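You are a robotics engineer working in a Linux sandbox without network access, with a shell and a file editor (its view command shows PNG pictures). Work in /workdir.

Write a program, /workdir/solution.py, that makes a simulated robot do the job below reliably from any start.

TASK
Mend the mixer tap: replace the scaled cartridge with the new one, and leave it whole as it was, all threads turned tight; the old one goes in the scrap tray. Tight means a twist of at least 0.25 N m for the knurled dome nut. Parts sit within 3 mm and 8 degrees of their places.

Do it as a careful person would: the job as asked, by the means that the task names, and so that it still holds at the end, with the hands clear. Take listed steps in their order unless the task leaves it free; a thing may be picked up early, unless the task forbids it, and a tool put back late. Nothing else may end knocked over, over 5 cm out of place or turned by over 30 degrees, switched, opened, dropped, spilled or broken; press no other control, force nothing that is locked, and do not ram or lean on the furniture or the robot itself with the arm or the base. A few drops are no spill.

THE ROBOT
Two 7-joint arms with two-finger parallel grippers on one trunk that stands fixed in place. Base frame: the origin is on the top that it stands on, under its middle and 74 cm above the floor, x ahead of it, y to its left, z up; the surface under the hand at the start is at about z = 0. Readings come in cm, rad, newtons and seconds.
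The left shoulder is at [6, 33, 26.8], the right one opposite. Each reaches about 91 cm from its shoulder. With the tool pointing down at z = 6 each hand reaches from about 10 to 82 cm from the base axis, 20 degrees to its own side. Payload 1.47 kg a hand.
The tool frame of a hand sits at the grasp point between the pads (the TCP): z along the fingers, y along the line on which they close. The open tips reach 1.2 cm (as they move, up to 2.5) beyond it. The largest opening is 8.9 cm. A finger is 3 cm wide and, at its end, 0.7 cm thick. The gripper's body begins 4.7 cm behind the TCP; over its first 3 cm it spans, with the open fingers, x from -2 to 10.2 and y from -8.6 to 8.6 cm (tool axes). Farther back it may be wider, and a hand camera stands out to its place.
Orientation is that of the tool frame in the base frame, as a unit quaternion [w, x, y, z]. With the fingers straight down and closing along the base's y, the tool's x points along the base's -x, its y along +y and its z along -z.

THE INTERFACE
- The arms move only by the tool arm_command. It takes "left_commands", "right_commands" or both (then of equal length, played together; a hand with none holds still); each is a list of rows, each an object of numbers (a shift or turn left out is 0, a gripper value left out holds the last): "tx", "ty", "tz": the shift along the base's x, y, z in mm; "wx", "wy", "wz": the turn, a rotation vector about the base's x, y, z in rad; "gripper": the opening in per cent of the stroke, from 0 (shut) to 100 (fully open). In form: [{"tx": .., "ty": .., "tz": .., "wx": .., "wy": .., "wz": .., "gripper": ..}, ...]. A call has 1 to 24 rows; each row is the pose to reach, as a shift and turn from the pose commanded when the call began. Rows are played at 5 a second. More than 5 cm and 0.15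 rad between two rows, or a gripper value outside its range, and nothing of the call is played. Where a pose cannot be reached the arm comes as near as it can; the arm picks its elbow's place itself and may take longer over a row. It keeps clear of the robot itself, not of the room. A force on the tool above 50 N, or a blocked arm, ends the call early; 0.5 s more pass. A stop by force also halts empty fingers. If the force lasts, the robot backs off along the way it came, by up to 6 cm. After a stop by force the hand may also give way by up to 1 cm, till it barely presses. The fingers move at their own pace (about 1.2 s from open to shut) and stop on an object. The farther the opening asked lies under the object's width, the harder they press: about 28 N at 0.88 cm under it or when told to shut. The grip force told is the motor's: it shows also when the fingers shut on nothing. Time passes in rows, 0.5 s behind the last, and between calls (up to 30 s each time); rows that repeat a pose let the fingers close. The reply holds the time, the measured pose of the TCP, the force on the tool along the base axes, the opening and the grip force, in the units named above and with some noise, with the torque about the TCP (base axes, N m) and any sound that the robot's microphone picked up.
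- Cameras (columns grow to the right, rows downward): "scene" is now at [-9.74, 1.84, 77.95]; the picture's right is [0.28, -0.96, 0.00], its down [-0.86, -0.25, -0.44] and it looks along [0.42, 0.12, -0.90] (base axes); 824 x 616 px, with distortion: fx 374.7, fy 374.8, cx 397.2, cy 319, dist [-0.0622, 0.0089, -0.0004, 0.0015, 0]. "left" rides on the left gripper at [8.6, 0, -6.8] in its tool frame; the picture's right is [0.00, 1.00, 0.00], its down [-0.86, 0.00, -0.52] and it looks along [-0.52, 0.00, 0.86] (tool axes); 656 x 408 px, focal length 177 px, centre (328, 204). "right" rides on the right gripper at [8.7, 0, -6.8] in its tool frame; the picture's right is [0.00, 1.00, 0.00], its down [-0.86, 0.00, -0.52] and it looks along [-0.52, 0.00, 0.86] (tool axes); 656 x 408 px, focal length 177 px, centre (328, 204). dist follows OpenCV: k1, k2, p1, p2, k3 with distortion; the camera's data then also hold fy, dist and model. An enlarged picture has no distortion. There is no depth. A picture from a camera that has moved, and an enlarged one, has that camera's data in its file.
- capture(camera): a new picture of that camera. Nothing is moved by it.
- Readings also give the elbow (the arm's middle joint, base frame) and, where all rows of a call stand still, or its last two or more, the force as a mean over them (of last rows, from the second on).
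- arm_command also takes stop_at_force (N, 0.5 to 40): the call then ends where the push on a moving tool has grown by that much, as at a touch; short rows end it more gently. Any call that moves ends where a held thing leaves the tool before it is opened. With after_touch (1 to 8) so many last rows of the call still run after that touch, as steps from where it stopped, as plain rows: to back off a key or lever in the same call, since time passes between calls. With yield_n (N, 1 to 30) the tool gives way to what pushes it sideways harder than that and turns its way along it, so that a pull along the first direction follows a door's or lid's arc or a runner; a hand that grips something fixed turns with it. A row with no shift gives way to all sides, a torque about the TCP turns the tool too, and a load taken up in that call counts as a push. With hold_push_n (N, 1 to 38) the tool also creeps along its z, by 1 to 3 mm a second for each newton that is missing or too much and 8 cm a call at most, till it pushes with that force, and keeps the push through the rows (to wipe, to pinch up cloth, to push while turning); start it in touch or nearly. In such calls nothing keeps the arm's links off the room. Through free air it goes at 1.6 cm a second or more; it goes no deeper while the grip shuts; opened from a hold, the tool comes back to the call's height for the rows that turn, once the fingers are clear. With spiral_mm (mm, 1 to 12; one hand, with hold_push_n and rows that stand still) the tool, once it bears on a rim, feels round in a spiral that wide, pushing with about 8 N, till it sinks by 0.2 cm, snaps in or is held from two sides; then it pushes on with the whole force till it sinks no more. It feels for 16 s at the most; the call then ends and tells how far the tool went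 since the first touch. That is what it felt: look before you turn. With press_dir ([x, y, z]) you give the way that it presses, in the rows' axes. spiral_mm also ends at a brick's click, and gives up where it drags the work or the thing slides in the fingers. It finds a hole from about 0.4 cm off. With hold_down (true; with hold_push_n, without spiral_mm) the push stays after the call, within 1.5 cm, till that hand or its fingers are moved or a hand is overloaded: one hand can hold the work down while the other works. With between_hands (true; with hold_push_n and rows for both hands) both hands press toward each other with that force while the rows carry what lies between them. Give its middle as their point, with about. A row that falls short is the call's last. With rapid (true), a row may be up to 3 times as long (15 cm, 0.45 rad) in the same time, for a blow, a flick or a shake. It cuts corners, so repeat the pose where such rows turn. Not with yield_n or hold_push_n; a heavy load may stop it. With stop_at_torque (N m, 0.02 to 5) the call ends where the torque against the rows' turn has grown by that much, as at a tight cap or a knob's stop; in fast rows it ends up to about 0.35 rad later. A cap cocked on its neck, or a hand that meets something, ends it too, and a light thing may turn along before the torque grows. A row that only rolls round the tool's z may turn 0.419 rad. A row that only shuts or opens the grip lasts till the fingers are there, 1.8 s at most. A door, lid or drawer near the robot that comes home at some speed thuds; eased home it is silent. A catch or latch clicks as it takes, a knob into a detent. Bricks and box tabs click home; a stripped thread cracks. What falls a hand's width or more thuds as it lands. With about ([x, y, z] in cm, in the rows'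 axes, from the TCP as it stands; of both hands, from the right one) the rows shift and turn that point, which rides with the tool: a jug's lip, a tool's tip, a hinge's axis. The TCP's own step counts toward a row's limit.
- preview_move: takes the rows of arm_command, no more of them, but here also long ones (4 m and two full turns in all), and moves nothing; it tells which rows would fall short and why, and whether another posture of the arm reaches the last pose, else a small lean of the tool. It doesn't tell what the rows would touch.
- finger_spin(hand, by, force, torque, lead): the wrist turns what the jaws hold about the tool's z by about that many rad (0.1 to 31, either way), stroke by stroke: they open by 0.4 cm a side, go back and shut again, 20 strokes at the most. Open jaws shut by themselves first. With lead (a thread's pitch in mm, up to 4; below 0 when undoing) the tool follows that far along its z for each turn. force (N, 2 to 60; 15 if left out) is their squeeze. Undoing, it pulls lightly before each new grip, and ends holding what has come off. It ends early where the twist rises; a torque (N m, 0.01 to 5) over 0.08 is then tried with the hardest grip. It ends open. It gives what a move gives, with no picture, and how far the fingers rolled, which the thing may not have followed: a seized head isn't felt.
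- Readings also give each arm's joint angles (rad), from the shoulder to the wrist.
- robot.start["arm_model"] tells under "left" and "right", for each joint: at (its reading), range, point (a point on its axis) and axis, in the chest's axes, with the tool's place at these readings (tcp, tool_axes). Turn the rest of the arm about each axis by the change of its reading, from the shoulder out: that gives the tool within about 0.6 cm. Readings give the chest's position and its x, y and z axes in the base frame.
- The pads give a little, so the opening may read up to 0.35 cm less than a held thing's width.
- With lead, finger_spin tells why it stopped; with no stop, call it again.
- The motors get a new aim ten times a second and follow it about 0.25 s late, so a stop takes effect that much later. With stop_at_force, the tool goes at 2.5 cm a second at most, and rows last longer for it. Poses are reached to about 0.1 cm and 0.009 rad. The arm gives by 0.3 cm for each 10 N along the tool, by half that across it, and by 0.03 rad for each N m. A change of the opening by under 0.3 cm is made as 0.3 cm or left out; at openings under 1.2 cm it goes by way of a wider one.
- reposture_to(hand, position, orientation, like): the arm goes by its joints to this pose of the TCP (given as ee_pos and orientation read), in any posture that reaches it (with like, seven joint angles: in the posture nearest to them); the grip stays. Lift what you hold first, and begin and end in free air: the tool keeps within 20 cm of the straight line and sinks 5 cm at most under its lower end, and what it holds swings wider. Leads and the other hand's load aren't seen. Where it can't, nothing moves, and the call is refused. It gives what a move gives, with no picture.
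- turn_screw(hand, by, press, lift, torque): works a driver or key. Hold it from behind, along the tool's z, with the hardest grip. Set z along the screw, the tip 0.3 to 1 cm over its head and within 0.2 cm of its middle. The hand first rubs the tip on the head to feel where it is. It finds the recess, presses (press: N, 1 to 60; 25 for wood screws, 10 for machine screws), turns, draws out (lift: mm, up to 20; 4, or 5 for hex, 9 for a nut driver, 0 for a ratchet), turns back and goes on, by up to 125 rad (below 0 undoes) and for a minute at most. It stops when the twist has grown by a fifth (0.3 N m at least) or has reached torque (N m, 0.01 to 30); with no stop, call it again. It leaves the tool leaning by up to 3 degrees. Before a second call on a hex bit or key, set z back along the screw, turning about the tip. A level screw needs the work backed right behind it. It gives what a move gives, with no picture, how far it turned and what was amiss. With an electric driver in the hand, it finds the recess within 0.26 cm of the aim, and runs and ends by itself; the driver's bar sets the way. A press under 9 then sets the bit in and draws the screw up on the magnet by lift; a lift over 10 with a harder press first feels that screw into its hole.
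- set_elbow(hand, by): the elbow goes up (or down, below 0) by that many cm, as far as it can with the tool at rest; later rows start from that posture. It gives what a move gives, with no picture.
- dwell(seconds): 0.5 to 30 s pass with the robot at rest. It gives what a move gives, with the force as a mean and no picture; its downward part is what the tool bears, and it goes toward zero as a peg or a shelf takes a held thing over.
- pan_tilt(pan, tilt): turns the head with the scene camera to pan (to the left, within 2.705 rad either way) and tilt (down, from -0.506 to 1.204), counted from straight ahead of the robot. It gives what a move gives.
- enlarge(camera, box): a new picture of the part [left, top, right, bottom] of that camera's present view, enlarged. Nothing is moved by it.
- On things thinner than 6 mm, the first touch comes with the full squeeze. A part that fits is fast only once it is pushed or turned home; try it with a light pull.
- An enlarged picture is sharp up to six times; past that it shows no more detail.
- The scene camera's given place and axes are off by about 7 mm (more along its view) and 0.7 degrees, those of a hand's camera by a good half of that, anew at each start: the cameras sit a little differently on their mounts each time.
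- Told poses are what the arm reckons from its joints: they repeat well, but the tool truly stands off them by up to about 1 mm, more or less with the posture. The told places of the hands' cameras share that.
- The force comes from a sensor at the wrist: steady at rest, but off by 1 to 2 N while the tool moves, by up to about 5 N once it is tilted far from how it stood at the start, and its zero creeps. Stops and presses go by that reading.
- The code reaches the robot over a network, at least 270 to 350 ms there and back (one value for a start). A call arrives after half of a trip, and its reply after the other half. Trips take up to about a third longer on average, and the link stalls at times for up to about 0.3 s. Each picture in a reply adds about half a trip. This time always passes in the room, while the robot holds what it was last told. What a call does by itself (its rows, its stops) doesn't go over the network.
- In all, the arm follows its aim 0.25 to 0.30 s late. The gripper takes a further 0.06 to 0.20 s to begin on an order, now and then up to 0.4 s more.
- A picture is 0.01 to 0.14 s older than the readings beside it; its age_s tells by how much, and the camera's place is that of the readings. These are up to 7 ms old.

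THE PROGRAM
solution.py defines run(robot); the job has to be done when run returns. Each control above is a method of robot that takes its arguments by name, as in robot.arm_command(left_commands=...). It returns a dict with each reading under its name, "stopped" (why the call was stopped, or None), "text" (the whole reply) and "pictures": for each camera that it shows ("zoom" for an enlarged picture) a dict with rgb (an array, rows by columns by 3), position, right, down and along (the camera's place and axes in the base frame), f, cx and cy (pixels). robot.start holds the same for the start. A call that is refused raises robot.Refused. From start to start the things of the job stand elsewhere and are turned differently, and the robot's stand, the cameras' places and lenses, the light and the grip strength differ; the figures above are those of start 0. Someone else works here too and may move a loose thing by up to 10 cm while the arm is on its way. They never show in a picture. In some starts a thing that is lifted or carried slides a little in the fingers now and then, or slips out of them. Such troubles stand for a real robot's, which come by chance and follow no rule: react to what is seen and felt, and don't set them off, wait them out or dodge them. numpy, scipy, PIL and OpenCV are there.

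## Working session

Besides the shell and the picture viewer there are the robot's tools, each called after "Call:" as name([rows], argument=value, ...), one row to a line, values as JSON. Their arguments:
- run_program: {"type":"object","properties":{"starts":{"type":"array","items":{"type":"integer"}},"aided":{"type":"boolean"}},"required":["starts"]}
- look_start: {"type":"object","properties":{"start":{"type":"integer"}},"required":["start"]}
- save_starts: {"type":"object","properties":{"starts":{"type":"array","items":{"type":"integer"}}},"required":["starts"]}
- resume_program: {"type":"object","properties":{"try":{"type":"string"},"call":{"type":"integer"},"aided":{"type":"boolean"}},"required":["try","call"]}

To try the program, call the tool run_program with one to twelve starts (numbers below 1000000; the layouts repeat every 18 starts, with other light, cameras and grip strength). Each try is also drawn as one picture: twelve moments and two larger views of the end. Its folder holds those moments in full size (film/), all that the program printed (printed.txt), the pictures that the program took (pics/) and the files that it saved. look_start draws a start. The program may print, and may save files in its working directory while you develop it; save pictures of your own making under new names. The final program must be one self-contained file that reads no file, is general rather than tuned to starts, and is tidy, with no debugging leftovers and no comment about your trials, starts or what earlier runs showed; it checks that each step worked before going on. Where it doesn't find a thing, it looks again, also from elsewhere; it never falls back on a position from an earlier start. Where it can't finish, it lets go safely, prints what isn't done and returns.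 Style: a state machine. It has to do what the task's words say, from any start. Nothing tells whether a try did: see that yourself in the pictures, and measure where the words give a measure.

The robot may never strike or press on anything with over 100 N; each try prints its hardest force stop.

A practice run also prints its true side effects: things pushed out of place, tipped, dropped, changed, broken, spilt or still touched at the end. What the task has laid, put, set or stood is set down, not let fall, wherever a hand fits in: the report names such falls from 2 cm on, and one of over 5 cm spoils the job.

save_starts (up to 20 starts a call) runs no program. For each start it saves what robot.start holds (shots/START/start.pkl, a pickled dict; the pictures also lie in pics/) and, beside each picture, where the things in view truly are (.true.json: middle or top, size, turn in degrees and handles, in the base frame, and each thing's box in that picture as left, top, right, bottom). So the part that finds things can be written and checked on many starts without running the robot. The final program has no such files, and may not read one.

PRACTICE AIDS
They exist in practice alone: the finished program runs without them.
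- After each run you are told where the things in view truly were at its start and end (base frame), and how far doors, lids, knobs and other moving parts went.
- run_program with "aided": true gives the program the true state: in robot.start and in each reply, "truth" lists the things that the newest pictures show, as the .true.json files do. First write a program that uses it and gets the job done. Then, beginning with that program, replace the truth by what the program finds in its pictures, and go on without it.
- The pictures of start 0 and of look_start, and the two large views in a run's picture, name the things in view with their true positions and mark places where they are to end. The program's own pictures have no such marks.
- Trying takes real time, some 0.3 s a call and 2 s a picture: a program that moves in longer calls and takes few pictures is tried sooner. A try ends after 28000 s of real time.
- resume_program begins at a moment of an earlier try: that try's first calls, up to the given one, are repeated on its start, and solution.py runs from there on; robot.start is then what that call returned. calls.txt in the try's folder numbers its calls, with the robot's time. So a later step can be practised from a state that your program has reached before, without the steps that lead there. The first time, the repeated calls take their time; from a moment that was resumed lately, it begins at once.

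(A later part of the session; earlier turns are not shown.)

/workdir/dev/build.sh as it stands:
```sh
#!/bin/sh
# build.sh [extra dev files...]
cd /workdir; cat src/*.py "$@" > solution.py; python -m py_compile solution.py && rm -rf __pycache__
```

```bash
cd /workdir; cat src/h_job.py src/f_eyes.py
```

```text
# ---------------------------------------------------------------- the job

MOST_VISITS = 7
STEPS = {"survey": "finding the things", "measure_tap": "measuring the tap", "remove_lever": "taking the lever off",
         "remove_nut": "undoing the dome nut", "scrap_old": "putting the scaled cartridge in the tray",
         "fit_cartridge": "fitting the new cartridge", "fit_nut": "setting the dome nut on",
         "tighten_nut": "tightening the dome nut", "fit_lever": "setting the lever on",
         "latch_lever": "pressing the lever home", "inspect": "the last look"}


class Job:
    """A state machine: each state is a method that does one step, checks it and names the next state."""

    def __init__(self, robot):
        self.link = Link(robot)
        self.room = Room([Arm(self.link, side) for side in ("right", "left")])
        self.eyes = Eyes(self.link, self.room)
        self.hands = Hands(self.link, self.room, self.eyes)
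        self.mended = False

    @property
    def arm(self):
        return self.hands.main

    def run(self):
        state, visits, shaken = "survey", Counter(), False
        while state != "done" and visits[state] < MOST_VISITS:
            visits[state] += 1
            try:
                if shaken:
                    self.take_stock()
                state, shaken = getattr(self, state)(), False
            except Setback as setback:
                print(f"Setback in {STEPS[state]}: {setback}.")
                shaken = True
            except Impasse as impasse:
                print(f"Giving up in {STEPS[state]}: {impasse}.")
                break
        self.withdraw()
        if state == "done":
            print("The tap is mended.")
        else:
            print("Not done:", "; ".join(list(STEPS.values())[list(STEPS).index(state):]))

    def empty(self, arm):
        """Lets go of a part where it sits on the tap, else sets it down on the mat."""
        pose = arm.load_pose
        if self.room.over_tap(pose) and pose[2, 3] < SEAT_HEIGHT[arm.held] + 0.8:
            self.hands.release(arm)
        else:
            self.hands.lift(arm)
            self.hands.park(arm, erect=False)

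    def take_stock(self):
        """After a setback: empties the hands and finds the things that have gone."""
        for arm in self.room.arms:
            self.hands.back_away(arm)
            if arm.held:
                self.empty(arm)
        lost = [name for name in LOOSE if name not in self.room.poses]
        if lost and "tap" in self.room.poses:
            self.hands.look_at("leaflet", 34)
            for name in lost:
                self.hands.find(name)
                for other in self.room.neighbours(name):
                    self.hands.look_at(other, 24)

    def withdraw(self):
        """Leaves both hands empty and clear of the things."""
        for arm in self.room.arms:
            try:
                if arm.held:
                    self.empty(arm)
            except (Setback, Impasse):
                if arm.held:
                    arm.line(shift(z=-arm.aim[2, 3]) @ arm.aim, 0.5, stop_at_force=4)
                    arm.held = None
                    arm.grip(arm.opening + SPARE_OPENING)
            if arm.aim[2, 3] < 30:
                arm.line(shift(z=30 - arm.aim[2, 3]) @ arm.aim, stop_at_force=10)

    def fetch_to_fit(self, name):
        """Takes a part in a grip with which it can be fitted, holds it over the tap and lowers it till it touches."""
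        def rate(grip):
            return next(self.room.seatings(self.arm, name, grip), [None])[0] if grip.square else None

        self.hands.fetch(name, rate)
        rim = CLEAR_HEIGHT[name] - SEAT_HEIGHT[name]
        seat = self.hands.bring_over(self.arm, self.room.seatings(self.arm, name, self.arm.hold), rim + 1.5)
        return self.hands.lower(self.arm, seat, rim + 0.6)

    def take_nut_to_turn(self):
        """Grips the nut on the tap where the hand has room to roll both ways."""
        def rate(grip):
            tools = [self.room.poses["nut"] @ grip.tool @ turn(z=roll) for roll in (-0.8, -0.4, 0.4, 0.8)]
            return sum(3 for tool in tools if self.room.strain(self.arm, tool, grip.width + 1.1, ["nut"]) is None)

        if not self.hands.take(self.arm, "nut", lambda grip: rate(grip) if grip.square else None):
            raise Setback("the dome nut is out of reach")

    def height_left(self, name):
        return self.arm.load_pose[2, 3] - SEAT_HEIGHT[name]

    def feel_for_hole(self):
        stopped = self.arm.play([self.arm.aim] * 3, hold_push_n=8, spiral_mm=3)
        self.hands.check(self.arm, stopped if "left the tool" in (stopped or "") else None)

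    def let_go_and_look(self, name):
        self.hands.release(self.arm)
        self.hands.find(name, self.arm)

    def sits(self, name, up):
        return self.room.on_tap(name) and self.room.misfit(name).within(up)

    # the states

    def survey(self):
        room = self.room
        for camera in CAMERAS:
            room.mat.add(self.eyes.wide(camera))
        for name in ("leaflet", "whole", "tray", "new"):
            if name not in room.poses:
                self.hands.find(name)
        room.set_tap(room.poses.pop("whole"))
        return "measure_tap"

    def measure_tap(self):
        room = self.room
        work = [place_of(room.poses[name]) for name in ("tap", "tap", "tap", "tray", "new")]
        self.hands.main, idle = sorted(room.arms, key=lambda arm: sum(
            max(0, 25 - reach, reach - 58) + 0.01 * abs(reach - 40) for reach, _ in map(arm.polar, work)))
        self.hands.retire(idle, work)
        room.set_tap(self.hands.calibrate(self.arm, "whole"))
        self.hands.look_at("leaflet", 34)
        return "remove_lever"

    def remove_lever(self):
        if self.room.on_tap("lever"):
            self.hands.fetch("lever", lambda grip: 0.0 if grip.square else 10.0)
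            self.hands.park(self.arm)
        return "remove_nut"

    def remove_nut(self):
        if self.room.on_tap("nut"):
            self.take_nut_to_turn()
            if not Strokes(self.hands, 1).undo():
                self.let_go_and_look("nut")
                raise Setback("the dome nut is still on its thread")
            self.hands.lift(self.arm)
            self.hands.park(self.arm)
        return "scrap_old"

    def scrap_old(self):
        room, arm = self.room, self.arm

        def placings(grip):
            pose = level_stance("old", room.poses["old"] if "old" in room.poses else arm.load_pose)
            return room.placings(arm, "old", grip, pose, room.tray_spots(), 0.5)

        if not room.in_tray("old"):
            self.hands.fetch("old", lambda grip: next(placings(grip), [None])[0])
            for _ in range(3):
                tray = room.poses["tray"]
                pose = self.hands.bring_over(arm, placings(arm.hold), 7.5)
                sighting = self.eyes.examine("tray", arm.side, tray)
                if sighting.merit < CREDIBLE:
                    room.last_seen["tray"] = room.poses.pop("tray")
                    raise Setback("the scrap tray is not where it was")
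                room.poses["tray"] = sighting.pose
                if apart(tray, sighting.pose)[0] < 0.5:
                    break
            self.hands.set_down(arm, pose, 0.8)
            if not room.in_tray("old"):
                raise Setback("the scaled cartridge is not in the tray")
        return "inspect" if self.mended else "fit_cartridge"

    def fit_cartridge(self):
        if not self.sits("new", 0.2):
            if self.fetch_to_fit("new") > 2.6:
                self.feel_for_hole()
            if self.height_left("new") > 2.6:
                raise Setback("the new cartridge does not find the bore")
            self.hands.press(self.arm, lambda push: push > 25 and self.height_left("new") < 0.15)
            self.let_go_and_look("new")
            if not self.sits("new", 0.2):
                raise Setback("the new cartridge is not down in its seat")
        return "fit_nut"

    def fit_nut(self):
        if not self.sits("nut", 0.8):
            if self.fetch_to_fit("nut") > 0.85:
                self.feel_for_hole()
            self.let_go_and_look("nut")
            if not self.sits("nut", 0.8):
                raise Setback("the dome nut does not sit square on its thread")
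        return "tighten_nut"

    def tighten_nut(self):
        room = self.room
        room.poses["nut"] = shift(z=room.misfit("nut").up) @ room.seat("nut")
        self.take_nut_to_turn()
        twist = Strokes(self.hands, -1).tighten()
        self.let_go_and_look("nut")
        if twist < ENOUGH_TWIST or not self.sits("nut", 0.35):
            print("The dome nut did not run down tight; it is taken off again.")
            return "remove_nut"
        print(f"The dome nut withstands {twist:.2f} N m.")
        return "fit_lever"

    def fit_lever(self):
        if not self.sits("lever", 0.6):
            if self.fetch_to_fit("lever") > 1.0:
                self.feel_for_hole()
            self.let_go_and_look("lever")
            if not self.sits("lever", 0.6):
                raise Setback("the lever does not sit on the stem")
        return "latch_lever"

    def latch_lever(self):
        room, arm = self.room, self.arm
        top = room.seat("lever") @ shift(z=2.56 + tip_reach(0))
        tools = cheapest((strain if strain is None else strain + abs(np.sin(yaw)), tool)
                         for yaw in np.radians(range(0, 360, 30)) for tool in [top @ turn(z=yaw) @ DOWN]
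                         for strain in [room.strain(arm, tool, 0, ["lever"])])
        if not self.hands.travel_to_any(arm, [shift(z=2.5) @ tool for tool in tools]):
            raise Setback("the lever is out of reach")
        arm.grip(0)
        self.link.sounds.clear()
        if self.hands.feel(arm, shift(z=-3.0) @ arm.aim, 3):
            self.hands.press(arm, lambda push: self.link.heard("snap"))
        self.hands.move(arm, shift(z=2.5) @ arm.aim)
        arm.grip(STROKE)
        self.hands.find("lever", arm)
        if not (self.link.heard("snap") or self.lever_holds()) or not self.sits("lever", 0.2):
            return "fit_lever"
        self.mended = True
        return "inspect"

    def lever_holds(self):
        """Tries the lever with a light pull."""
        if not self.hands.take(self.arm, "lever", lambda grip: 0.0 if grip.square else None):
            raise Setback("the lever is out of reach")
        start, zero = self.arm.aim, self.arm.force_at_rest()
        for rise in np.arange(0.04, 0.3, 0.04):
            self.arm.play([shift(z=rise) @ start] * 3)
            pull = zero[2] - self.arm.force[2]
            if pull > 3.5:
                break
        self.hands.feel(self.arm, start, 8, step=0.1)
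        self.let_go_and_look("lever")
        return pull > 3.5 and not self.link.heard("pop")

    def inspect(self):
        self.hands.look_at("old", 22)
        sighting = self.eyes.examine("tray", self.arm.side, self.room.poses["tray"])
        if sighting.merit > CREDIBLE:
            self.room.poses["tray"] = sighting.pose
        return "done" if self.room.in_tray("old") else "scrap_old"


def run(robot):
    Job(robot).run()


# ---------------------------------------------------------------- seeing

CAMERAS = ("scene", "left", "right")
SEARCH_STEP = {"leaflet": 2.0, "whole": 1.0, "tray": 1.0}
MISTAKEN_TURNS = {"old": range(30, 180, 30), "new": range(30, 180, 30), "tray": [90]}
FAINT, CREDIBLE, SURE, CERTAIN = 0.25, 0.45, 0.58, 0.7


class Sighting(NamedTuple):
    merit: float
    pose: np.ndarray

    def bears_out(self, pose):
        return self.merit > FAINT and alike(self.pose, pose, 1.2, 0.2)


class Eyes:
    """Takes pictures and measures the things in them."""

    def __init__(self, link, room):
        self.link, self.room = link, room
        self.arms = {arm.side: arm for arm in room.arms}
        self.first = dict(link.pictures)
        self.mounts = {side: inverse(arm.pose) @ camera_pose(self.first[side]) for side, arm in self.arms.items()}
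        self.corrections = dict.fromkeys(CAMERAS, np.eye(4))
        self.calibrated = set()

    def wide(self, camera):
        if camera not in self.link.pictures:
            self.link.pictures[camera] = self.link.call("capture", camera=camera)["pictures"][camera]
        return View(self.link.pictures[camera], self.corrections[camera])

    def foreseen(self, side, tool):
        """The geometry of a hand camera's view with the tool at a pose."""
        return View(self.first[side], self.corrections[side], tool @ self.mounts[side])

    def close_up(self, camera, points, margin):
        """An enlarged view of some points with a margin round them."""
        view = self.wide(camera) if camera == "scene" else self.foreseen(camera, self.arms[camera].pose)
        pixels = np.clip(view.project(points), 0, view.size)
        spans = np.ptp(pixels, axis=0) / 2 + margin * view.scale(points.mean(0))
        half = view.size * np.clip((spans / view.size).max(), 1 / 12, 0.5)
        if half[0] > 0.4 * view.size[0]:
            return self.wide(camera)
        centre = np.clip((pixels.max(0) + pixels.min(0)) / 2, half, view.size - half)
        reply = self.link.call("enlarge", camera=camera, box=np.r_[centre - half, centre + half].tolist())
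        return View(reply["pictures"]["zoom"], self.corrections[camera])

    def examine(self, name, camera, guess):
        """What a close-up shows of a thing near a guess."""
        view = self.close_up(camera, carry(guess, SHAPES[name].corners), 2.0)
        sight = self.on_the_tap if name in PARTS and self.room.over_tap(guess) else self.on_the_table
        merit, pose = sight(name, view, guess)
        twins = [pose @ turn(z=angle) for angle in ALIKE_TURNS.get(name, [0])]
        return Sighting(merit, min(twins, key=lambda each: apart(each, guess)[1]))

    def on_the_table(self, name, view, guess):
        shape, step, hidden = SHAPES[name], SEARCH_STEP.get(name, 0.5), self.room.hider(name)
        search = Search(view, shape, hidden)

        def merit(fit):
            return fit.support * search.tint(fit.pose)[0]

        offsets = step * np.arange(-4, 5)
        places = self.room.ground(carry(guess, shape.middle) + grid(offsets, offsets, [0]), name)
        starts = [pose for _, pose in search.best_in(RESTS[name], places, step)]
        level = (0.8 * step, 0.8 * step, 0.2 if name in ("whole", "leaflet") else 0.06, 0.01, 0.01, 0.1)
        fit = best_fit(shape, view, starts, [level], hidden, lambda each: merit(each) * each.count ** 0.25)
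        starts = [fit.pose @ turn(z=np.radians(angle)) for angle in (0, *MISTAKEN_TURNS.get(name, ()))]
        spreads = [level] + [(0.4, 0.4, 0.3, 0.15, 0.15, 0.1)] * (name in PARTS)
        fit = best_fit(shape, view, starts, spreads, hidden, merit)
        return Sighting(merit(fit) ** (2 if shape.chrome else 1), fit.pose)

    def on_the_tap(self, name, view, guess):
        def merit(fit):
            return fit.support ** 2 * min(1.0, fit.count / 50)

        slack, seat = 0.02 if view.scale(place_of(guess)) > 20 else 0.5, self.room.seat(name)
        bases = [seat @ shift(z=height) for height in np.arange(0, 3.1, 0.75)]
        if apart(guess, seat)[0] > 0.8:
            bases.append(guess)
        turns = np.radians({"lever": (0, -25, 25), "nut": [0]}.get(name, (0, 45, 90, 135)))
        spreads = [(slack, slack, 0.35, 0, 0, 0.15), (0.2, 0.2, 0.2, 0.05, 0.05, 0.1), (0.4, 0.4, 0.4, 0.2, 0.2, 0.1)]
        starts = [base @ turn(z=angle) for base in bases for angle in turns]
        fit = best_fit(SHAPES[name], view, starts, spreads, self.room.hider(name), merit)
        return Sighting(merit(fit), fit.pose)

    def seek(self, name, near):
        """The best sighting of a thing in the present views of all cameras; near is where it was last, or None."""
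        step, guesses = SEARCH_STEP.get(name, 0.5), []
        places = self.room.ground(self.room.open_mat(step), name)
        if name in PARTS and near is not None and self.room.over_tap(near, 8):
            guesses += [(-2.0, (side, self.room.seat(name))) for side in self.calibrated]
        for camera in CAMERAS:
            search = Search(self.wide(camera), SHAPES[name], self.room.hider(name))
            trust = 0.1 * (camera in self.calibrated) - 0.05 * (camera == "scene")
            guesses += [(-score - trust, (camera, pose))
                        for score, pose in search.guesses(RESTS[name], places, step, 5) if score > 0.25]
        best = Sighting(0.0, np.eye(4))
        for camera, pose in cheapest(guesses)[:4]:
            best = max(best, self.examine(name, camera, pose), key=lambda sighting: sighting.merit)
            if best.merit > CERTAIN:
                break
        return best

    def scan(self, name, view):
        """A search for a part in what a view shows of the table."""
        hidden = self.room.hider(name)
        return Search(view, SHAPES[name], lambda _, points: hidden(view, points) | (self.room.mat.margin(points) == 0))

    def oddest(self, scans, tried):
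        """The place, but for some, where several scans show most of what may be a lost part; or None."""
        around_tap = carry(self.room.poses["tap"], grid(np.arange(-6, 7), np.arange(-12, 7), np.arange(4, 19, 1.5)))
        places = np.r_[self.room.open_mat(0.5) + [0, 0, 2], around_tap]
        for place in tried:
            places = places[np.linalg.norm((places - place)[:, :2], axis=1) > 5]
        oddness = sum(scan.oddness(3.0)[scan.view.cells(places)] for scan in scans) - 0.02 * places[:, 2]
        return places[oddness.argmax()] if oddness.max() > 0.3 else None

    def has_sight_of(self, arm, name):
        """Whether nothing stands between a hand's camera and a thing."""
        points = carry(self.room.poses[name], SHAPES[name].points)
        return self.room.hider(name)(self.foreseen(arm.side, arm.pose), points).mean() < 0.4

    def shows_mat(self, side, points):
        """Whether a hand's camera sees the mat at those of some points that it can see."""
        view = self.wide(side)
        pixels = view.project(points)
        seen = view.shows(pixels) & ~self.room.hider()(view, points)
        return (view.sample(view.colours["green"], pixels)[seen] < 0.5).sum() < 0.12 * len(points)

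    def measure_load(self, arm):
        """Measures how a part lies between the fingers; tells whether that could be seen."""
        name = arm.held
        view = self.close_up(arm.side, carry(arm.load_pose, SHAPES[name].corners), 1.5)
        tool = view.told @ inverse(self.mounts[arm.side])
        twist = 0.03 if name == "lever" else 0.0
        spreads = [(0.04, 0.02, 0.3, 0, 0.005, twist), (0.25, 0.04, 0.25, 0.01, 0.08, twist),
                   (0.5, 0.04, 0.5, 0.02, 0.25, twist)]
        fit = best_fit(SHAPES[name], view, [tool @ inverse(arm.hold.tool)], spreads, self.room.hider(name),
                       lambda fit: fit.support, tool @ shift(z=1.3))
        if fit.support > CREDIBLE:
            arm.hold = arm.hold._replace(tool=inverse(fit.pose) @ tool)
        return fit.support > CREDIBLE

    def calibrate(self, side, shape, shots):
        """Finds the error of a camera's mount from some (view, hider) of the tap, and gives the tap's pose."""
        first = standing(*self.room.poses["tap"][:2, 3], 0, yaw_of(self.room.poses["tap"]))
        poses = [Fit(shape, view, first, (1.0, 1.0, 0.5, 0.01, 0.01, 0.04), hidden).pose for view, hidden in shots]
        errors, spread = np.zeros(10), np.array([0.4, 0.4, 0.4, 0.01, 0.01, 0.01, 2.0, 2.0, 0.03, 0.1])

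        def misses(trial):
            for trace in traces:
                trace.view.correct(shift(*trial[:3]) @ turn(*trial[3:6]))
            return np.concatenate([(trace.offsets(first @ standing(*trial[6:])) - targets) * weights * 4 / trace.noise
                                   for trace, (targets, weights) in zip(traces, matches)] + [trial / spread])

        for slack in (0.1, 0.08, 0.04):
            traces = [Trace(view, shape, pose, hidden, 4 * slack) for (view, hidden), pose in zip(shots, poses)]
            matches = [trace.nearest(np.zeros(len(trace.points)), slack) for trace in traces]
            errors = least_squares(misses, errors, x_scale=spread, loss="soft_l1").x
            misses(errors)
            poses = [first @ standing(*errors[6:])] * len(shots)
        if ramp(np.concatenate([weights for _, weights in matches]), 0.2, 0.5).mean() < 0.55:
            raise Setback("the views of the tap do not agree")
        self.corrections[side] = shift(*errors[:3]) @ turn(*errors[3:6])
        self.calibrated.add(side)
        return poses[0]
```

```bash
cd /workdir; dev/build.sh dev/hooks.py; cd dev; cat fake.py | head -150; cat fuzz.py | head -80
```

```text
# kinematic stand-in for the robot: checks planning and job logic offline (vision = truth)
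import sys,time,copy,traceback; sys.path.insert(0,'/workdir/dev')
import vis; from vis import *
G=Job.run.__globals__
class Fake:
    class Refused(Exception): pass
    def __init__(s,n,verbose=False):
        s.start=shot(n); s.now={k:v for k,v in s.start.items()}; l=StillLink(s.start); s.model={a:Arm(l,a) for a in('left','right')}
        s.cmd={a:m.pose for a,m in s.model.items()}; s.t=0; s.calls=Counter(); s.verbose=verbose
        lay=layout(n); s.true={k:lay[k] for k in('tap','tray','new','leaflet') if k in lay}
        if 'tray' not in s.true: s.true['tray']={4:standing(25,3,0,.3),9:standing(40,-45,0,.3),15:standing(20,0,0,.3)}[n%18]
        for k in('old','nut','lever'): s.true[k]=s.true['tap']@shift(z=SEAT_HEIGHT[k])
        s.true['whole']=s.true['tap']; s.mingap=99
    def reply(s,text='',stopped=None): return {**s.now,'t':s.t,'text':text,'stopped':stopped,'pictures':{}}
    def poses(s,side,rows):
        out=[]
        for r in rows:
            P=turn(r['wx'],r['wy'],r['wz'])@s.cmd[side]; P[:3,3]=s.cmd[side][:3,3]+np.array([r['tx'],r['ty'],r['tz']])/10; out.append(P)
        return out
    def set(s,side,P):
        s.cmd[side]=P; s.now[side+'_ee_pos']=list(P[:3,3]); s.now[side+'_orientation']=list(np.roll(Rotation.from_matrix(P[:3,:3]).as_quat(),1))
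        j=s.model[side].posture(P)
        if j is not None: s.now[side+'_joint angles']=list(j)
    def arm_command(s,left_commands=None,right_commands=None,**o):
        side='left' if left_commands else 'right'; rows=left_commands or right_commands; ps=s.poses(side,rows); s.t+=.2*len(rows)+.8
        for a,b in zip([s.cmd[side]]+ps,ps):
            d,an=apart(a,b)
            if d>5 or an>(.419 if abs(a[2,2]-b[2,2])<1e-3 and d<.1 else .15): raise s.Refused(f'row too long {d:.1f} {an:.2f}')
        j=np.array(s.now[side+'_joint angles']); m=s.model[side]
        for P in ps:
            for _ in range(3): j=m.nearer(j,P)[0]
            if hasattr(s,'room') and s.room.mat.limits.any(): s.mingap=min(s.mingap,s.room.link_gap(m,j))
            s.calls['swivel']=max(s.calls['swivel'],round(abs(j[2]),2))
        s.set(side,ps[-1]); s.now[side+'_joint angles']=list(j); s.calls['moves']+=1
        if 'gripper' in rows[-1]: s.now[side+'_grip_width']=rows[-1]['gripper']*STROKE/100 or s.width
        return s.reply()
    def preview_move(s,left_commands=None,right_commands=None):
        side='left' if left_commands else 'right'; ps=s.poses(side,left_commands or right_commands); s.t+=.3
        old=G['ROLL_LIMIT']; G['ROLL_LIMIT']=3.0; bad=[p for p in ps[::2]+ps[-1:] if apart(p,s.model[side].rest_tool)[0]>12 and s.model[side].posture(p) is None]; G['ROLL_LIMIT']=old
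        if bad and s.verbose: print('      preview short',place_of(bad[0]))
        s.calls['short']+=bool(bad)
        return s.reply('fall short' if bad else 'ok')
    def reposture_to(s,hand,like,**k): s.t+=1; s.calls['rep']+=1; s.now[hand+'_joint angles']=like; return s.reply()
    def dwell(s,seconds): return s.reply()
    def pan_tilt(s,**k): return s.reply()
def install(job,fake,events):
    room,eyes,hands=job.room,job.eyes,job.hands; true=fake.true; fake.room=room
    def sighting(name,guess):
        P=true[name]
        if guess is not None: P=min((P@turn(z=a) for a in ALIKE_TURNS.get(name,[0])),key=lambda e:apart(e,guess)[1])
        return Sighting(.9,P)
    eyes.wide=lambda c:View(fake.start['pictures'][c]); eyes.close_up=lambda *a:None
    eyes.examine=lambda n,c,g:sighting(n,g) if apart(true[n],g)[0]<4 else Sighting(0,g); eyes.seek=lambda n,g:sighting(n,g)
    eyes.shows_mat=lambda *a:True; eyes.measure_load=lambda a:True
    eyes.calibrate=lambda side,sh,shots:(eyes.calibrated.add(side),fake.calls.update(shots=len(shots)),true['tap'])[2]
    close_on=hands.close_on
    def close(arm,name,grip):
        fake.width=grip.width; close_on(arm,name,grip); fake.width=0
        if fake.verbose: print(f'   {fake.t:.0f} {arm.side} takes {name} at',place_of(true[name]),'tilt',round(np.degrees(tilt_of(true[name]))),'lean',round(np.degrees(lean_of(arm.pose))),'roll',round(arm.roll(arm.pose),1),'w',grip.width)
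    hands.close_on=close
    def feel(arm,goal,force,step=.3):
        down=arm.held and goal[2,3]<arm.aim[2,3]-.5
        arm.line(shift(z=1.0)@goal if down else goal,step); return bool(down) or force==3
    hands.feel=feel; hands.press=lambda arm,enough:job.link.sounds.append('heard: snap')
    def und(s): fake.calls[f'range{s.way} {s.last-s.first:.1f}']=round(s.arm.roll(s.axis),1); s.roll(s.last,.4); fake.width=5.25; s.grip_anew(); fake.width=0; return .5
    G['Strokes'].undo=G['Strokes'].tighten=und
    release=hands.release
    def rel(arm):
        n=arm.held; P=arm.load_pose
        if not room.over_tap(P):
            t=np.degrees(tilt_of(P)); m=carry(P,SHAPES[n].middle); z=room.ground([m],n)[0,2]
            if t<35: Q=turn(z=yaw_of(P))
            elif n=='lever': Q=min(TOPPLED[n],key=lambda r:apart(r,P)[1])
            else: Q=level_stance(n,P)
            P=shift(*m[:2],z)@SHAPES[n].grounded(Q@shift(*-np.zeros(3)))
        true[n]=P; release(arm); fake.calls['puts']+=1
        if fake.verbose: print(f'   {fake.t:.0f} puts {n} at',place_of(P),'tilt',round(np.degrees(tilt_of(arm.aim@inverse(np.eye(4))))),round(np.degrees(tilt_of(P))))
    hands.release=rel
    for state,f in events.items():
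        def wrap(state=state,f=f,old=getattr(job,state),done=[]):
            if not done: done.append(1); f(job,fake)
            return old()
        setattr(job,state,wrap)
def play(n,events={},verbose=False):
    fake=Fake(n,verbose); fake.width=0; job=Job(fake); install(job,fake,events); t0=time.time(); out=[]
    G['print']=lambda *a:(out.append(' '.join(map(str,a))),verbose and print(*a))
    try: job.run()
    except Exception: out.append(traceback.format_exc()[-900:])
    print(n,job.arm.side,'idle',place_of(job.room.other(job.arm).pose),job.room.other(job.arm).reading('joint angles')[:3],f'gap {fake.mingap:.1f} sim {fake.t:.0f}s cpu {time.time()-t0:.0f}s',dict(fake.calls),out[:3],out[3:][-1:],flush=True)
    return job,fake
if __name__=='__main__':
    for n in map(int,sys.argv[1:]): play(n,verbose=len(sys.argv)<4)
# fuzz.py mode first count : random drops / moved things in the kinematic fake; mode = topple | upright | moved
import sys
from fake import *
from multiprocessing import Pool
KEYS=[('remove_lever','lever'),('remove_nut','nut'),('scrap_old','old'),('fit_cartridge','new'),('fit_nut','nut'),('fit_lever','lever')]
def free(job,fake,name,P):
    room=job.room; b=moved_balls(P,SHAPES[name].balls)+[0,0,.05,0]
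    keep=room.poses; room.poses={k:v for k,v in fake.true.items() if k!='whole'}
    ok=room.gap(b,[name])>0 and min(ball_gap(b,a.foot) for a in room.arms)>0 and min((s.distance(b[:,:3])).min() for s in CAMERA_MAST)>0 and room.mat.margin(b[:,:3]).min()>0
    room.poses=keep; return ok
def land(job,fake,name,at,rng,toppled,sd=4):
    for _ in range(2000):
        p=at+np.r_[rng.normal(size=2)*sd,0]; rests=TOPPLED[name] if toppled else UPRIGHT[name]; R=rests[rng.integers(len(rests))]
        if name=='nut' and toppled and rng.uniform()<.6: R=rests[0]
        P=shift(*job.room.ground([p],name)[0])@turn(z=rng.uniform(0,6.28))@R
        if free(job,fake,name,P): return P
        sd*=1.003
def one(a):
    mode,seed,verbose=a; rng=np.random.default_rng(seed); n=seed%18
    fake=Fake(n,verbose); fake.width=0; job=Job(fake); install(job,fake,{}); out=[]; S={'state':None,'way':0,'armed':True}
    G['print']=lambda *a:(out.append(' '.join(map(str,a))),verbose and print(*a))
    key=KEYS[rng.integers(6)]; limit=rng.uniform(3,16) if KEYS.index(key)<3 else rng.uniform(4,25); info=[]
    for st in STEPS:
        def w(st=st,old=getattr(job,st)):
            if S['state']!=st: S['way']=0
            S['state']=st
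            if mode=='moved' and S['armed'] and st==key[0]:
                S['armed']=False; name={'remove_lever':'tray','remove_nut':'new','scrap_old':'tray'}.get(st,key[1]); P0=fake.true[name]
                for _ in range(500):
                    an=rng.uniform(0,6.28); P=shift(*rng.uniform(4,10)*np.array([np.cos(an),np.sin(an),0]))@P0@turn(z=rng.uniform(-.5,.5))
                    if free(job,fake,name,P) and job.room.ground([place_of(P)],name)[0,2]==0: fake.true[name]=P; break
                info.append((name,place_of(fake.true[name]).round(1)))
            return old()
        setattr(job,st,w)
    for arm in job.room.arms:
        def play(poses,opening=None,arm=arm,old=arm.play,**o):
            if mode!='moved' and S['armed'] and (S['state'],arm.held)==key and not o and opening is None:
                last=arm.aim
                for i,p in enumerate(poses):
                    S['way']+=apart(p,last)[0]; last=p
                    if S['way']>limit:
                        S['armed']=False; old(poses[:i+1]); name=arm.held
                        P=fake.true[name]=land(job,fake,name,place_of(arm.load_pose),rng,mode=='topple')
                        m=carry(P,SHAPES[name].middle)
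                        info.append((key,'tilt',round(np.degrees(tilt_of(P))),'tap',carry(inverse(fake.true['tap']),m)[:2].round(1),'foot',round(min(a.polar(m)[0] for a in job.room.arms),1),'leaf',round(SHAPES['leaflet'].gap(carry(inverse(fake.true['leaflet']),m[None]),np.zeros(1),30),1)))
                        if verbose: print('DROP',info)
                        fake.now[arm.side+'_grip_width']=0; return 'the held thing left the tool'
            return old(poses,opening,**o)
        arm.play=play
    t0=time.time()
    try: job.run()
    except Exception: out.append(traceback.format_exc()[-900:])
    ok='The tap is mended.' in out[-1]
    return ok,f"{seed} L{n} {'ok' if ok else 'FAIL'} {info} gap {fake.mingap:.1f} sim {fake.t:.0f} cpu {time.time()-t0:.0f} puts {fake.calls['puts']} sw {fake.calls['swivel']} short {fake.calls['short']} "+('' if ok and len(out)<4 else str(list(Counter(o.split(': ')[-1] for o in out).items()))),fake.mingap
if __name__=='__main__':
    mode,first,count=sys.argv[1],int(sys.argv[2]),int(sys.argv[3])
    if count==1: print(one((mode,first,True))[1])
    else:
        with Pool(2) as p:
            R=[]
            for r in p.imap_unordered(one,[(mode,s,False) for s in range(first,first+count)]):
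                R.append(r)
                if not r[0] or r[2]<.5 or '[(\'' in r[1][-200:] and 'Setback' in r[1]: print(r[1],flush=True)
        open(f'fuzz_{mode}.txt','w').write('\n'.join(r[1] for r in R)); print(mode,sum(r[0] for r in R),'of',len(R))
```

```bash
cd /workdir; cat src/d_vision.py
```

```text
# ---------------------------------------------------------------- pictures

DIRECTIONS = 8


def ramp(values, zero, one):
    return np.clip((values - zero) / (one - zero), 0, 1)


def camera_pose(picture):
    pose = shift(*picture["position"])
    pose[:3, :3] = Rotation.from_matrix(np.c_[picture["right"], picture["down"], picture["along"]]).as_matrix()
    return pose


class View:
    """A picture with its camera."""

    def __init__(self, picture, correction=np.eye(4), told=None):
        self.rgb = picture["rgb"]
        self.told = camera_pose(picture) if told is None else told
        self.focal = np.array([picture["f"], picture.get("fy", picture["f"])], float)
        self.centre = np.array([picture["cx"], picture["cy"]]) - 0.5
        self.dist = np.array(picture.get("dist", np.zeros(5)), float)
        self.size = np.array(self.rgb.shape[1::-1])
        self.correct(correction)

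    def correct(self, correction):
        """Moves the camera by what is known of the error of its mount."""
        self.camera = self.told @ correction
        self.eye = place_of(self.camera)

    def project(self, points):
        local = (np.asarray(points, float) - self.eye) @ self.camera[:3, :3]
        flat = np.clip(local[..., :2] / np.maximum(local[..., 2:], 1e-3), -2.5, 2.5)
        square = flat[..., :1] ** 2 + flat[..., 1:] ** 2
        return self.centre + self.focal * flat * (1 + square * (self.dist[0] + square * self.dist[1]))

    def scale(self, point):
        """Pixels per cm at a point."""
        return self.focal[0] / max((point - self.eye) @ self.camera[:3, 2], 3.0)

    def shows(self, pixels, border=0):
        return ((pixels >= border) & (pixels <= self.size - 1 - border)).all(-1)

    def cells(self, points):
        """The rows and columns in which some points lie."""
        pixels = np.clip(self.project(points) + 0.5, 0, self.size - 1).astype(int)
        return pixels[..., 1], pixels[..., 0]

    def on_level(self, pixels, z):
        """Where the rays through some pixels meet a level plane."""
        seen = (np.asarray(pixels, float) - self.centre) / self.focal
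        flat = seen
        for _ in range(5):
            square = (flat ** 2).sum(-1, keepdims=True)
            flat = seen / (1 + square * (self.dist[0] + square * self.dist[1]))
        rays = np.concatenate([flat, np.ones_like(flat[..., :1])], -1) @ self.camera[:3, :3].T
        return self.eye + rays * (z - self.eye[2]) / np.minimum(rays[..., 2:], -1e-3)

    def sample(self, image, pixels):
        """Values of an image of this view's size at some pixels."""
        flat = np.asarray(pixels, np.float32).reshape(-1, 2)
        padded = np.r_[flat, np.zeros((-len(flat) % 512, 2), np.float32)].reshape(-1, 512, 2)
        values = cv2.remap(image, padded[..., 0], padded[..., 1], cv2.INTER_LINEAR, borderMode=cv2.BORDER_REPLICATE)
        return values.reshape((-1,) + image.shape[2:])[:len(flat)].reshape(np.shape(pixels)[:-1] + image.shape[2:])

    def normals(self, points, tangents):
        """The directions in the picture across some edges."""
        along = unit(self.project(points + 0.01 * tangents) - self.project(points))
        return along[..., ::-1] * [1, -1]

    @cached_property
    def colours(self):
        """How much each pixel has of each colour, with the green mat as the standard of light and tint."""
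        red, green, blue = np.log(cv2.GaussianBlur(self.rgb, (0, 0), 0.8).astype(np.float32) + 6).transpose(2, 0, 1)
        leafy, warm = 2 * green - red - blue, red - blue
        mat = (leafy > 0.27) & (np.abs(warm) < 0.35)
        tint, level = (np.median(warm[mat]), np.median(green[mat])) if mat.mean() > 0.01 else (0.0, 4.6)
        warm, light = warm - tint, green - level
        grassy = ramp(leafy, 0.16, 0.28) * ramp(np.abs(warm), 0.4, 0.25)
        ruddy = ramp(-leafy, 0.4, 0.7) * ramp(warm, 0.5, 0.8)
        navy = ramp(-warm, 0.08, 0.2) * ramp(-warm, 0.9, 0.7) * ramp(leafy, 0.25, 0.12) * ramp(light, 0.4, 0.1)
        ground, vivid = np.minimum(grassy + ruddy + navy, 1), ramp(-warm, 0.5, 0.8)
        return {"green": grassy, "red": ruddy, "navy": navy, "ground": ground, "blue": vivid,
                "bare": (1 - ground) * (1 - vivid), "lit": ramp(np.max([red, green, blue], axis=0) - level, -1.2, -0.8),
                "pale": ramp(np.abs(leafy), 0.22, 0.12) * ramp(np.abs(warm), 0.4, 0.25) * ramp(light, -0.3, 0.1),
                "dark": (1 - grassy) * ramp(light, 0.2, -0.2)}

    @cached_property
    def gradients(self):
        """The products of the picture's gradients, in units of a faint edge."""
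        smooth = cv2.GaussianBlur(np.log(self.rgb.astype(np.float32) + 25), (0, 0), 1.0)
        across, down = cv2.Sobel(smooth, -1, 1, 0) / 8, cv2.Sobel(smooth, -1, 0, 1) / 8
        products = np.dstack([(across * across).sum(2), (across * down).sum(2), (down * down).sum(2)])
        return products / (0.02 + 2 * np.sqrt(np.median(products[..., 0] + products[..., 2]))) ** 2


def contrast(products, normals):
    """How clear an edge across some normals is, from 0 to 1."""
    x, y = normals[..., 0], normals[..., 1]
    across = products[..., 0] * x * x + 2 * products[..., 1] * x * y + products[..., 2] * y * y
    along = products[..., 0] + products[..., 2] - across
    strength = np.maximum(np.sqrt(np.maximum(across, 0)) - 1.5 * np.sqrt(np.maximum(along, 0)), 0)
    return strength / (strength + 1)


def direction_of(normals):
    return np.round(np.arctan2(normals[..., 1], normals[..., 0]) / np.pi * DIRECTIONS).astype(int) % DIRECTIONS


def moved(pose, motion, frame):
    """A pose after a small shift and turn along the axes of a frame."""
    return frame @ shift(*motion[:3]) @ turn(*motion[3:]) @ inverse(frame) @ pose


class Trace:
    """The edges of a thing that a view should show, and what the picture has within some reach of them."""

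    def __init__(self, view, shape, pose, hidden, reach):
        points, tangents = shape.edges(carry(inverse(pose), view.eye))
        placed = carry(pose, points)
        seen = view.shows(view.project(placed), 4) & ~hidden(view, placed)
        self.view, self.points = view, points[seen]
        self.pixels = view.project(placed[seen])
        self.normals = view.normals(placed[seen], tangents[seen] @ pose[:3, :3].T)
        self.scale = view.scale(carry(pose, shape.middle))
        self.noise = 2.0 + 0.03 * self.scale
        self.half = int(np.clip(np.ceil(2 * reach * self.scale), 6, 240))
        self.ladder = 0.5 * np.arange(-self.half, self.half + 1)
        self.strength = np.zeros((0, len(self.ladder)))
        if seen.any():
            rungs = self.pixels[:, None] + self.ladder[:, None] * self.normals[:, None]
            self.strength = contrast(view.sample(view.gradients, rungs), self.normals[:, None])

    def offsets(self, pose):
        """How many pixels across themselves the edges move when the thing has another pose."""
        return ((self.view.project(carry(pose, self.points)) - self.pixels) * self.normals).sum(1)

    def agreement(self, offsets, slack):
        """The sum of the contrast met with each column of offsets."""
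        width = max(1.0, 2 * slack * self.scale)
        near = ndimage.gaussian_filter1d(ndimage.maximum_filter1d(self.strength, 2 * int(width / 2) + 1), width / 2)
        rungs = np.clip(np.round(2 * offsets).astype(int) + self.half, 0, 2 * self.half)
        return np.take_along_axis(near, rungs, 1).sum(0)

    def nearest(self, offsets, slack):
        """The offsets and contrasts of the best edges near some offsets."""
        width = max(1.2, slack * self.scale)
        crests = np.where(self.strength >= ndimage.maximum_filter1d(self.strength, 3), self.strength, 0)
        merit = crests * np.exp(-0.5 * ((self.ladder - offsets[:, None]) / width) ** 2)
        return self.ladder[merit.argmax(1)], merit.max(1)


class Fit:
    """The pose at which a shape's edges best match a view, and the share of them that is then met.

    The spread tells how far the first pose may be off, along and about the axes of a frame.
    """

    def __init__(self, shape, view, pose, spread, hidden, frame=None):
        frame = shift(*carry(pose, shape.middle)) if frame is None else frame
        spread = np.maximum(spread, 1e-4)
        prior, motion = np.diag(spread ** -2.0), np.zeros(6)
        draws = np.random.default_rng(0).normal(size=(6, 1500))
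        reach = 2 * max(spread[:3].max(), spread[3:].max() * shape.radius, 0.05)
        while True:
            self.pose = moved(pose, motion, frame)
            trace = Trace(view, shape, self.pose, hidden, 1.5 * reach)
            self.count, self.support = len(trace.points), 0.0
            if self.count < 12:
                return
            if reach < 0.04:
                break
            rates = np.column_stack([trace.offsets(moved(pose, motion + step, frame)) / 1e-3
                                     for step in 1e-3 * np.eye(6)])
            stiffness = rates.T @ rates / self.count / (trace.scale * reach / 2.5) ** 2
            steps = np.linalg.cholesky(np.linalg.inv(stiffness + prior)) @ draws
            merits = trace.agreement(rates @ steps, reach / 6) / self.count
            step = steps[:, np.argmax(merits - 0.002 * (((motion + steps.T) / spread) ** 2).sum(1))]
            for _ in range(2):
                targets, weights = trace.nearest(rates @ step, reach / 6)
                weighted = rates.T * (weights / trace.noise) ** 2
                step = np.linalg.solve(prior + weighted @ rates, weighted @ targets - prior @ motion)
            motion, reach = motion + step, reach / 2.5
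        self.support = float(ramp(trace.nearest(np.zeros(self.count), 0.05)[1], 0.2, 0.5).mean())


def best_fit(shape, view, starts, spreads, hidden, merit, frame=None):
    """The best fit from some starts with the first spread, or with a wider one where that is clearly better."""
    best = max((Fit(shape, view, start, spreads[0], hidden, frame) for start in starts), key=merit)
    for spread in spreads[1:]:
        freer = Fit(shape, view, best.pose, spread, hidden, frame)
        if merit(freer) > merit(best) + 0.06:
            best = freer
    return best


class Search:
    """Tries a shape at many places and turns in one view, by its colours and edges."""

    def __init__(self, view, shape, hidden):
        self.view, self.shape = view, shape
        columns, rows = np.meshgrid(*(np.arange(1.5, size, 4) for size in view.size))
        covered = hidden(view, view.on_level(np.c_[columns.ravel(), rows.ravel()], 1.5)).reshape(rows.shape)
        self.open = cv2.resize(1 - covered.astype(np.float32), tuple(view.size))
        self.open[[0, -1]] = self.open[:, [0, -1]] = 0
        self.colours = {colour: share * self.open for colour, share in view.colours.items()}
        angles = np.arange(DIRECTIONS) * np.pi / DIRECTIONS
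        self.edges = np.float32([contrast(view.gradients, normal) for normal in np.c_[np.cos(angles), np.sin(angles)]])

    def widened_edges(self, pixels):
        width = 2 * int(min(pixels, 30)) + 1
        return np.array([cv2.dilate(each, np.ones((width, width), np.uint8)) for each in self.edges])

    def oddness(self, blur):
        """An image: above 0 where the shape's main colour shows and nothing known explains it, below 0 on the ground."""
        colours = self.view.colours
        own = 2 * colours["blue"] if self.shape.spots[0][0] == "blue" else colours["bare"] * colours["lit"]
        odd = (own - colours["ground"]) * cv2.erode(self.open, np.ones((9, 9)))
        return cv2.GaussianBlur(odd, (0, 0), blur) * self.open

    def guesses(self, rests, places, step, count):
        """The most likely poses on some places that lie a step apart, as (score, pose)."""
        view, shape = self.view, self.shape
        span, height = 0.5 * shape.radius, min(0.5 * shape.middle[2], 2.0)
        inside, outside = (view.sample(self.colours[shape.spots[0][0]], view.project(places[:, None] + probes))
                           for probes in (grid(*[np.linspace(-span, span, 5)] * 2, [height]),
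                                          circle(shape.radius + 1.5, height, 16)))
        votes = inside.mean(1) * (1 - outside.mean(1)) ** 4
        found = []
        while len(found) < count and votes.max(initial=0) > 0.03:
            distances = np.linalg.norm(places - places[votes.argmax()], axis=1)
            found.append(self.best_in(rests, places[distances < 0.6 * shape.radius + 1.0], step)[0])
            votes[distances < 0.6 * shape.radius + 0.5] = 0
        return found

    def best_in(self, rests, places, step):
        """The best (score, pose) on some close places for each way of lying, the best first."""
        centre = places.mean(0)
        scale = self.view.scale(centre + self.shape.middle * [0, 0, 1])
        edges, found = self.widened_edges(max(1, round(0.6 * step * scale))) * self.open, []
        for rest in rests:
            pose, shifts = shift(*centre) @ rest, places - centre
            scores = self.outline(pose, shifts, edges) * self.tint(pose, shifts)
            found.append((scores.max(), shift(*places[scores.argmax()]) @ rest))
        kinds = {}
        for score, pose in sorted(found, key=lambda guess: -guess[0]):
            kinds.setdefault(round(2 * tilt_of(pose)), (score, pose))
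        return list(kinds.values())

    def mean(self, images, points, shifts, layers=0):
        """The mean of some images at some points, for each shift of them; it counts less where much is hidden."""
        rows, columns = self.view.cells(shifts[:, None] + points)
        return images[layers, rows, columns].sum(1) / np.maximum(self.open[rows, columns].sum(1), 0.6 * len(points))

    def outline(self, pose, shifts, edges):
        """How well some edge images agree with the shape at some shifts from a pose, from 0 to 1."""
        points, tangents = self.shape.edges(carry(inverse(pose), self.view.eye))
        if len(points) < 8:
            return np.zeros(len(shifts))
        chosen = np.linspace(0, len(points) - 1, min(len(points), 70)).astype(int)
        points = carry(pose, points[chosen])
        layers = direction_of(self.view.normals(points, tangents[chosen] @ pose[:3, :3].T))
        return self.mean(edges, points, shifts, layers)

    def tint(self, pose, shifts=np.zeros((1, 3))):
        """How well the colours agree with the shape at some shifts from a pose, from 0 to 1."""
        eye = carry(inverse(pose), self.view.eye)
        spots = [(colour, carry(pose, each)) for colour, each in self.shape.seen_spots(eye)]
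        if not len(spots[0][1]):
            return np.zeros(len(shifts))
        if all(colour != "green" for colour, _ in spots):
            spots.append(("ground", self.around(pose)))
        shares = np.array([self.mean(self.colours[colour][None], each, shifts) for colour, each in spots if len(each)])
        return np.sqrt(shares.mean(0) * (0.2 + 0.8 * shares.min(0)))

    def around(self, pose):
        """Points on the ground that are seen just outside the shape."""
        pixels = self.view.project(carry(pose, self.shape.corners))
        outward = circle(1.0, count=14)[:, :2]
        rim = pixels[(pixels @ outward.T).argmax(0)] + 0.8 * self.view.scale(place_of(pose)) * outward
        return self.view.on_level(rim, 0.0)


WAYS = unit(np.array([way for way in itertools.product(range(-3, 4), repeat=3) if 3 in np.abs(way)], float))


@lru_cache
def aspects(shape, count=60, step=0.55):
    """What shows of a shape from each of the ways: the share of its usual area, and samples about its middle.

    These are points and normals of its surface, and points, tangents and normals of its edges.
    """
    skin = grid(*map(np.arange, shape.corners.min(0) - 0.2, shape.corners.max(0) + step, [step] * 3))
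    skin = skin[np.abs(shape.distance(skin)) < step / 2]
    normals = shape.outward(skin)
    skin -= normals * shape.distance(skin)[:, None]
    areas, samples, shares = [], [], (np.arange(count) + 0.5) / count
    for way in WAYS:
        eye = shape.middle + 25 * way
        seen = np.cumsum(np.maximum(normals @ way, 0) * ~shape.hides(eye, skin))
        on_skin = np.searchsorted(seen, shares * seen[-1])
        points, tangents = (each[(shares * len(each)).astype(int)] for each in shape.edges(eye))
        areas.append(4 * seen[-1] / len(skin))
        samples.append([skin[on_skin] - shape.middle, normals[on_skin], points - shape.middle, tangents,
                        shape.outward(points)])
    return np.array(areas), np.float32(samples)


class Swarm:
    """The pose of a part near a place, however it lies, from several views: many poses are tried and the best bettered."""

    STAGES = ((250, 0.6, 2), (80, 0.35, 3), (25, 0.18, 5), (10, 0.09, 8), (4, 0.04, 6))

    def __init__(self, name, searches, place):
        self.shape, self.searches, self.place = SHAPES[name], searches, place
        self.random, self.outline = np.random.default_rng(0), self.shape.balls[:, :3] - self.shape.middle
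        points = place * [1, 1, 0] + grid(*[np.arange(-7, 7, 0.5)] * 2, np.arange(0.5, 19, 0.5))
        oddness = sum(each.oddness(0.5 * each.view.scale(place))[each.view.cells(points)] for each in searches)
        likely = points[np.argsort(-oddness)[:200]]
        turns = Rotation.random(15000, 0).as_matrix()
        touched = self.random.choice(self.outline, len(turns))[..., None]
        middles = self.random.choice(likely, len(turns)) - 0.7 * (turns @ touched)[..., 0]
        self.blur(0.8)
        scores = self.scores(turns, middles)
        for count, slack, rounds in self.STAGES:
            order = np.argsort(-scores)
            kinds = np.c_[2 * turns[..., 2], 2 * turns[..., 1] * (name == "lever"), (middles - middles[order[0]]) / 3]
            kept = order[np.sort(np.unique(kinds[order].round(), axis=0, return_index=True)[1])[:count]]
            turns, middles = turns[kept], middles[kept]
            self.blur(slack)
            for _ in range(rounds):
                turns, middles, scores = self.bettered(turns, middles, slack)
        best = [scores.argmax()]
        self.pose = shift(*middles[best][0])
        self.pose[:3, :3] = turns[best]
        self.pose = self.pose @ shift(*-self.shape.middle)
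        area, in_the_open, edges = self.agreement(turns[best], middles[best])[:, 0]
        self.terms = area, in_the_open, edges
        self.merit = edges * ramp(area / max(in_the_open, 0.1), 0.1, 0.4) * (0.9 if self.shape.chrome else 1.15)

    def blur(self, slack):
        self.images = []
        for search in self.searches:
            pixels = slack * search.view.scale(self.place)
            edges = [cv2.GaussianBlur(each, (0, 0), max(0.5, pixels / 2)) for each in search.widened_edges(pixels)]
            self.images.append((search.oddness(max(0.5, 0.6 * pixels)), np.array(edges)))

    def agreement(self, turns, middles):
        """For some poses: the odd area explained, the area in the open, and how clear the edges are.

        Chrome shows only where it mirrors what is above; elsewhere it looks like the ground.
        """
        (areas, samples), terms = aspects(self.shape), []
        for search, (oddness, edges) in zip(self.searches, self.images):
            view, towards = search.view, unit(search.view.eye - middles)[:, None]
            ways = (towards @ turns @ WAYS.T)[:, 0].argmax(1)
            skin, facing, points, tangents, sides = samples[ways].swapaxes(0, 1) @ turns.swapaxes(1, 2)
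            mirrored = 2 * (facing * towards).sum(2) * facing[..., 2] - towards[..., 2]
            bright, clear = np.maximum([ramp(mirrored, -0.15, 0.15), ramp(sides[..., 2], -0.5, 0)], not self.shape.chrome)
            cells, points = view.cells(skin + middles[:, None]), points + middles[:, None]
            contrasts = edges[(direction_of(view.normals(points, tangents)), *view.cells(points))]
            terms.append([areas[ways] * (bright * image[cells]).mean(1) for image in (oddness, search.open)]
                         + [(clear * contrasts).mean(1) / np.maximum(clear.mean(1), 0.5)])
        return np.mean(terms, axis=0)

    def scores(self, turns, middles):
        area, _, edges = np.hstack([self.agreement(turns[first:first + 1000], middles[first:first + 1000])
                                    for first in range(0, len(turns), 1000)])
        lowest = (turns[:, 2] @ self.outline.T).min(1) + middles[:, 2]
        return area + edges + 0.3 * np.minimum(lowest + 0.2, 0)

    def bettered(self, turns, middles, slack):
        """Each pose replaced by the best of some near it, with its score."""
        count, tries = len(turns), int(np.clip(3000 / len(turns), 12, 120))
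        sizes = slack * self.random.uniform(0.2, 1.5, (count, tries, 1)) * (np.arange(tries) > 0)[:, None]
        shifts, spins = (sizes * self.random.normal(size=(2, count, tries, 3))).reshape(2, -1, 3)
        variances = self.outline.var(0)
        spins = Rotation.from_rotvec(spins / np.sqrt(variances.sum() - variances)).as_matrix()
        turns, middles = np.repeat(turns, tries, axis=0) @ spins, np.repeat(middles, tries, axis=0) + shifts
        scores = self.scores(turns, middles)
        best = scores.reshape(count, tries).argmax(1) + tries * np.arange(count)
        return turns[best], middles[best], scores[best]


class Mat:
    """A map of where the table's green mat has been seen."""

    CELL, LOW, HIGH = 0.5, np.array([-20.0, -95.0]), np.array([100.0, 95.0])

    def __init__(self):
        xs, ys = (np.arange(low, high, self.CELL) for low, high in zip(self.LOW, self.HIGH))
        self.points = grid(xs, ys, [0]).reshape(len(xs), len(ys), 3)
        self.seen = np.zeros(self.points.shape[:2], bool)
        self.depth = np.zeros(self.seen.shape)
        bearings = np.radians(np.arange(-45, 46, 15))
        self.ahead = np.c_[np.cos(bearings), np.sin(bearings), 0 * bearings]
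        self.limits = np.zeros(len(bearings))

    def add(self, view):
        pixels = view.project(self.points)
        green = (view.sample(view.colours["green"], pixels) > 0.9) & view.shows(pixels, 3)
        self.seen |= ndimage.binary_opening(green, iterations=4)
        labels, count = ndimage.label(self.seen)
        if count:
            table = labels == 1 + np.argmax(np.bincount(labels.ravel())[1:])
            self.limits = (self.points[table] @ self.ahead.T).max(0)
            hull = cv2.convexHull(np.argwhere(table)[:, ::-1].astype(np.int32))
            inside = cv2.fillConvexPoly(np.zeros(table.shape, np.uint8), hull, 1)
            self.depth = ndimage.distance_transform_edt(np.pad(inside, 1))[1:-1, 1:-1] * self.CELL

    def room_ahead(self, points):
        """How far points lie before a wall that may stand at the mat's far edge, with what juts out from it."""
        return (self.limits - points @ self.ahead.T).min(1) - 3.5

    def margin(self, points):
        """How far points lie inside the mat's edge."""
        cells = np.clip(np.round((points[..., :2] - self.LOW) / self.CELL), 0, np.array(self.depth.shape) - 1).astype(int)
        return self.depth[cells[..., 0], cells[..., 1]]

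    def places(self, step, centre=(0, 0), radius=np.inf):
        """Points on the mat, a step apart."""
        every = max(1, round(step / self.CELL))
        points = self.points[::every, ::every][self.depth[::every, ::every] > 0]
        return points[np.linalg.norm(points[:, :2] - np.asarray(centre)[:2], axis=1) < radius]
```

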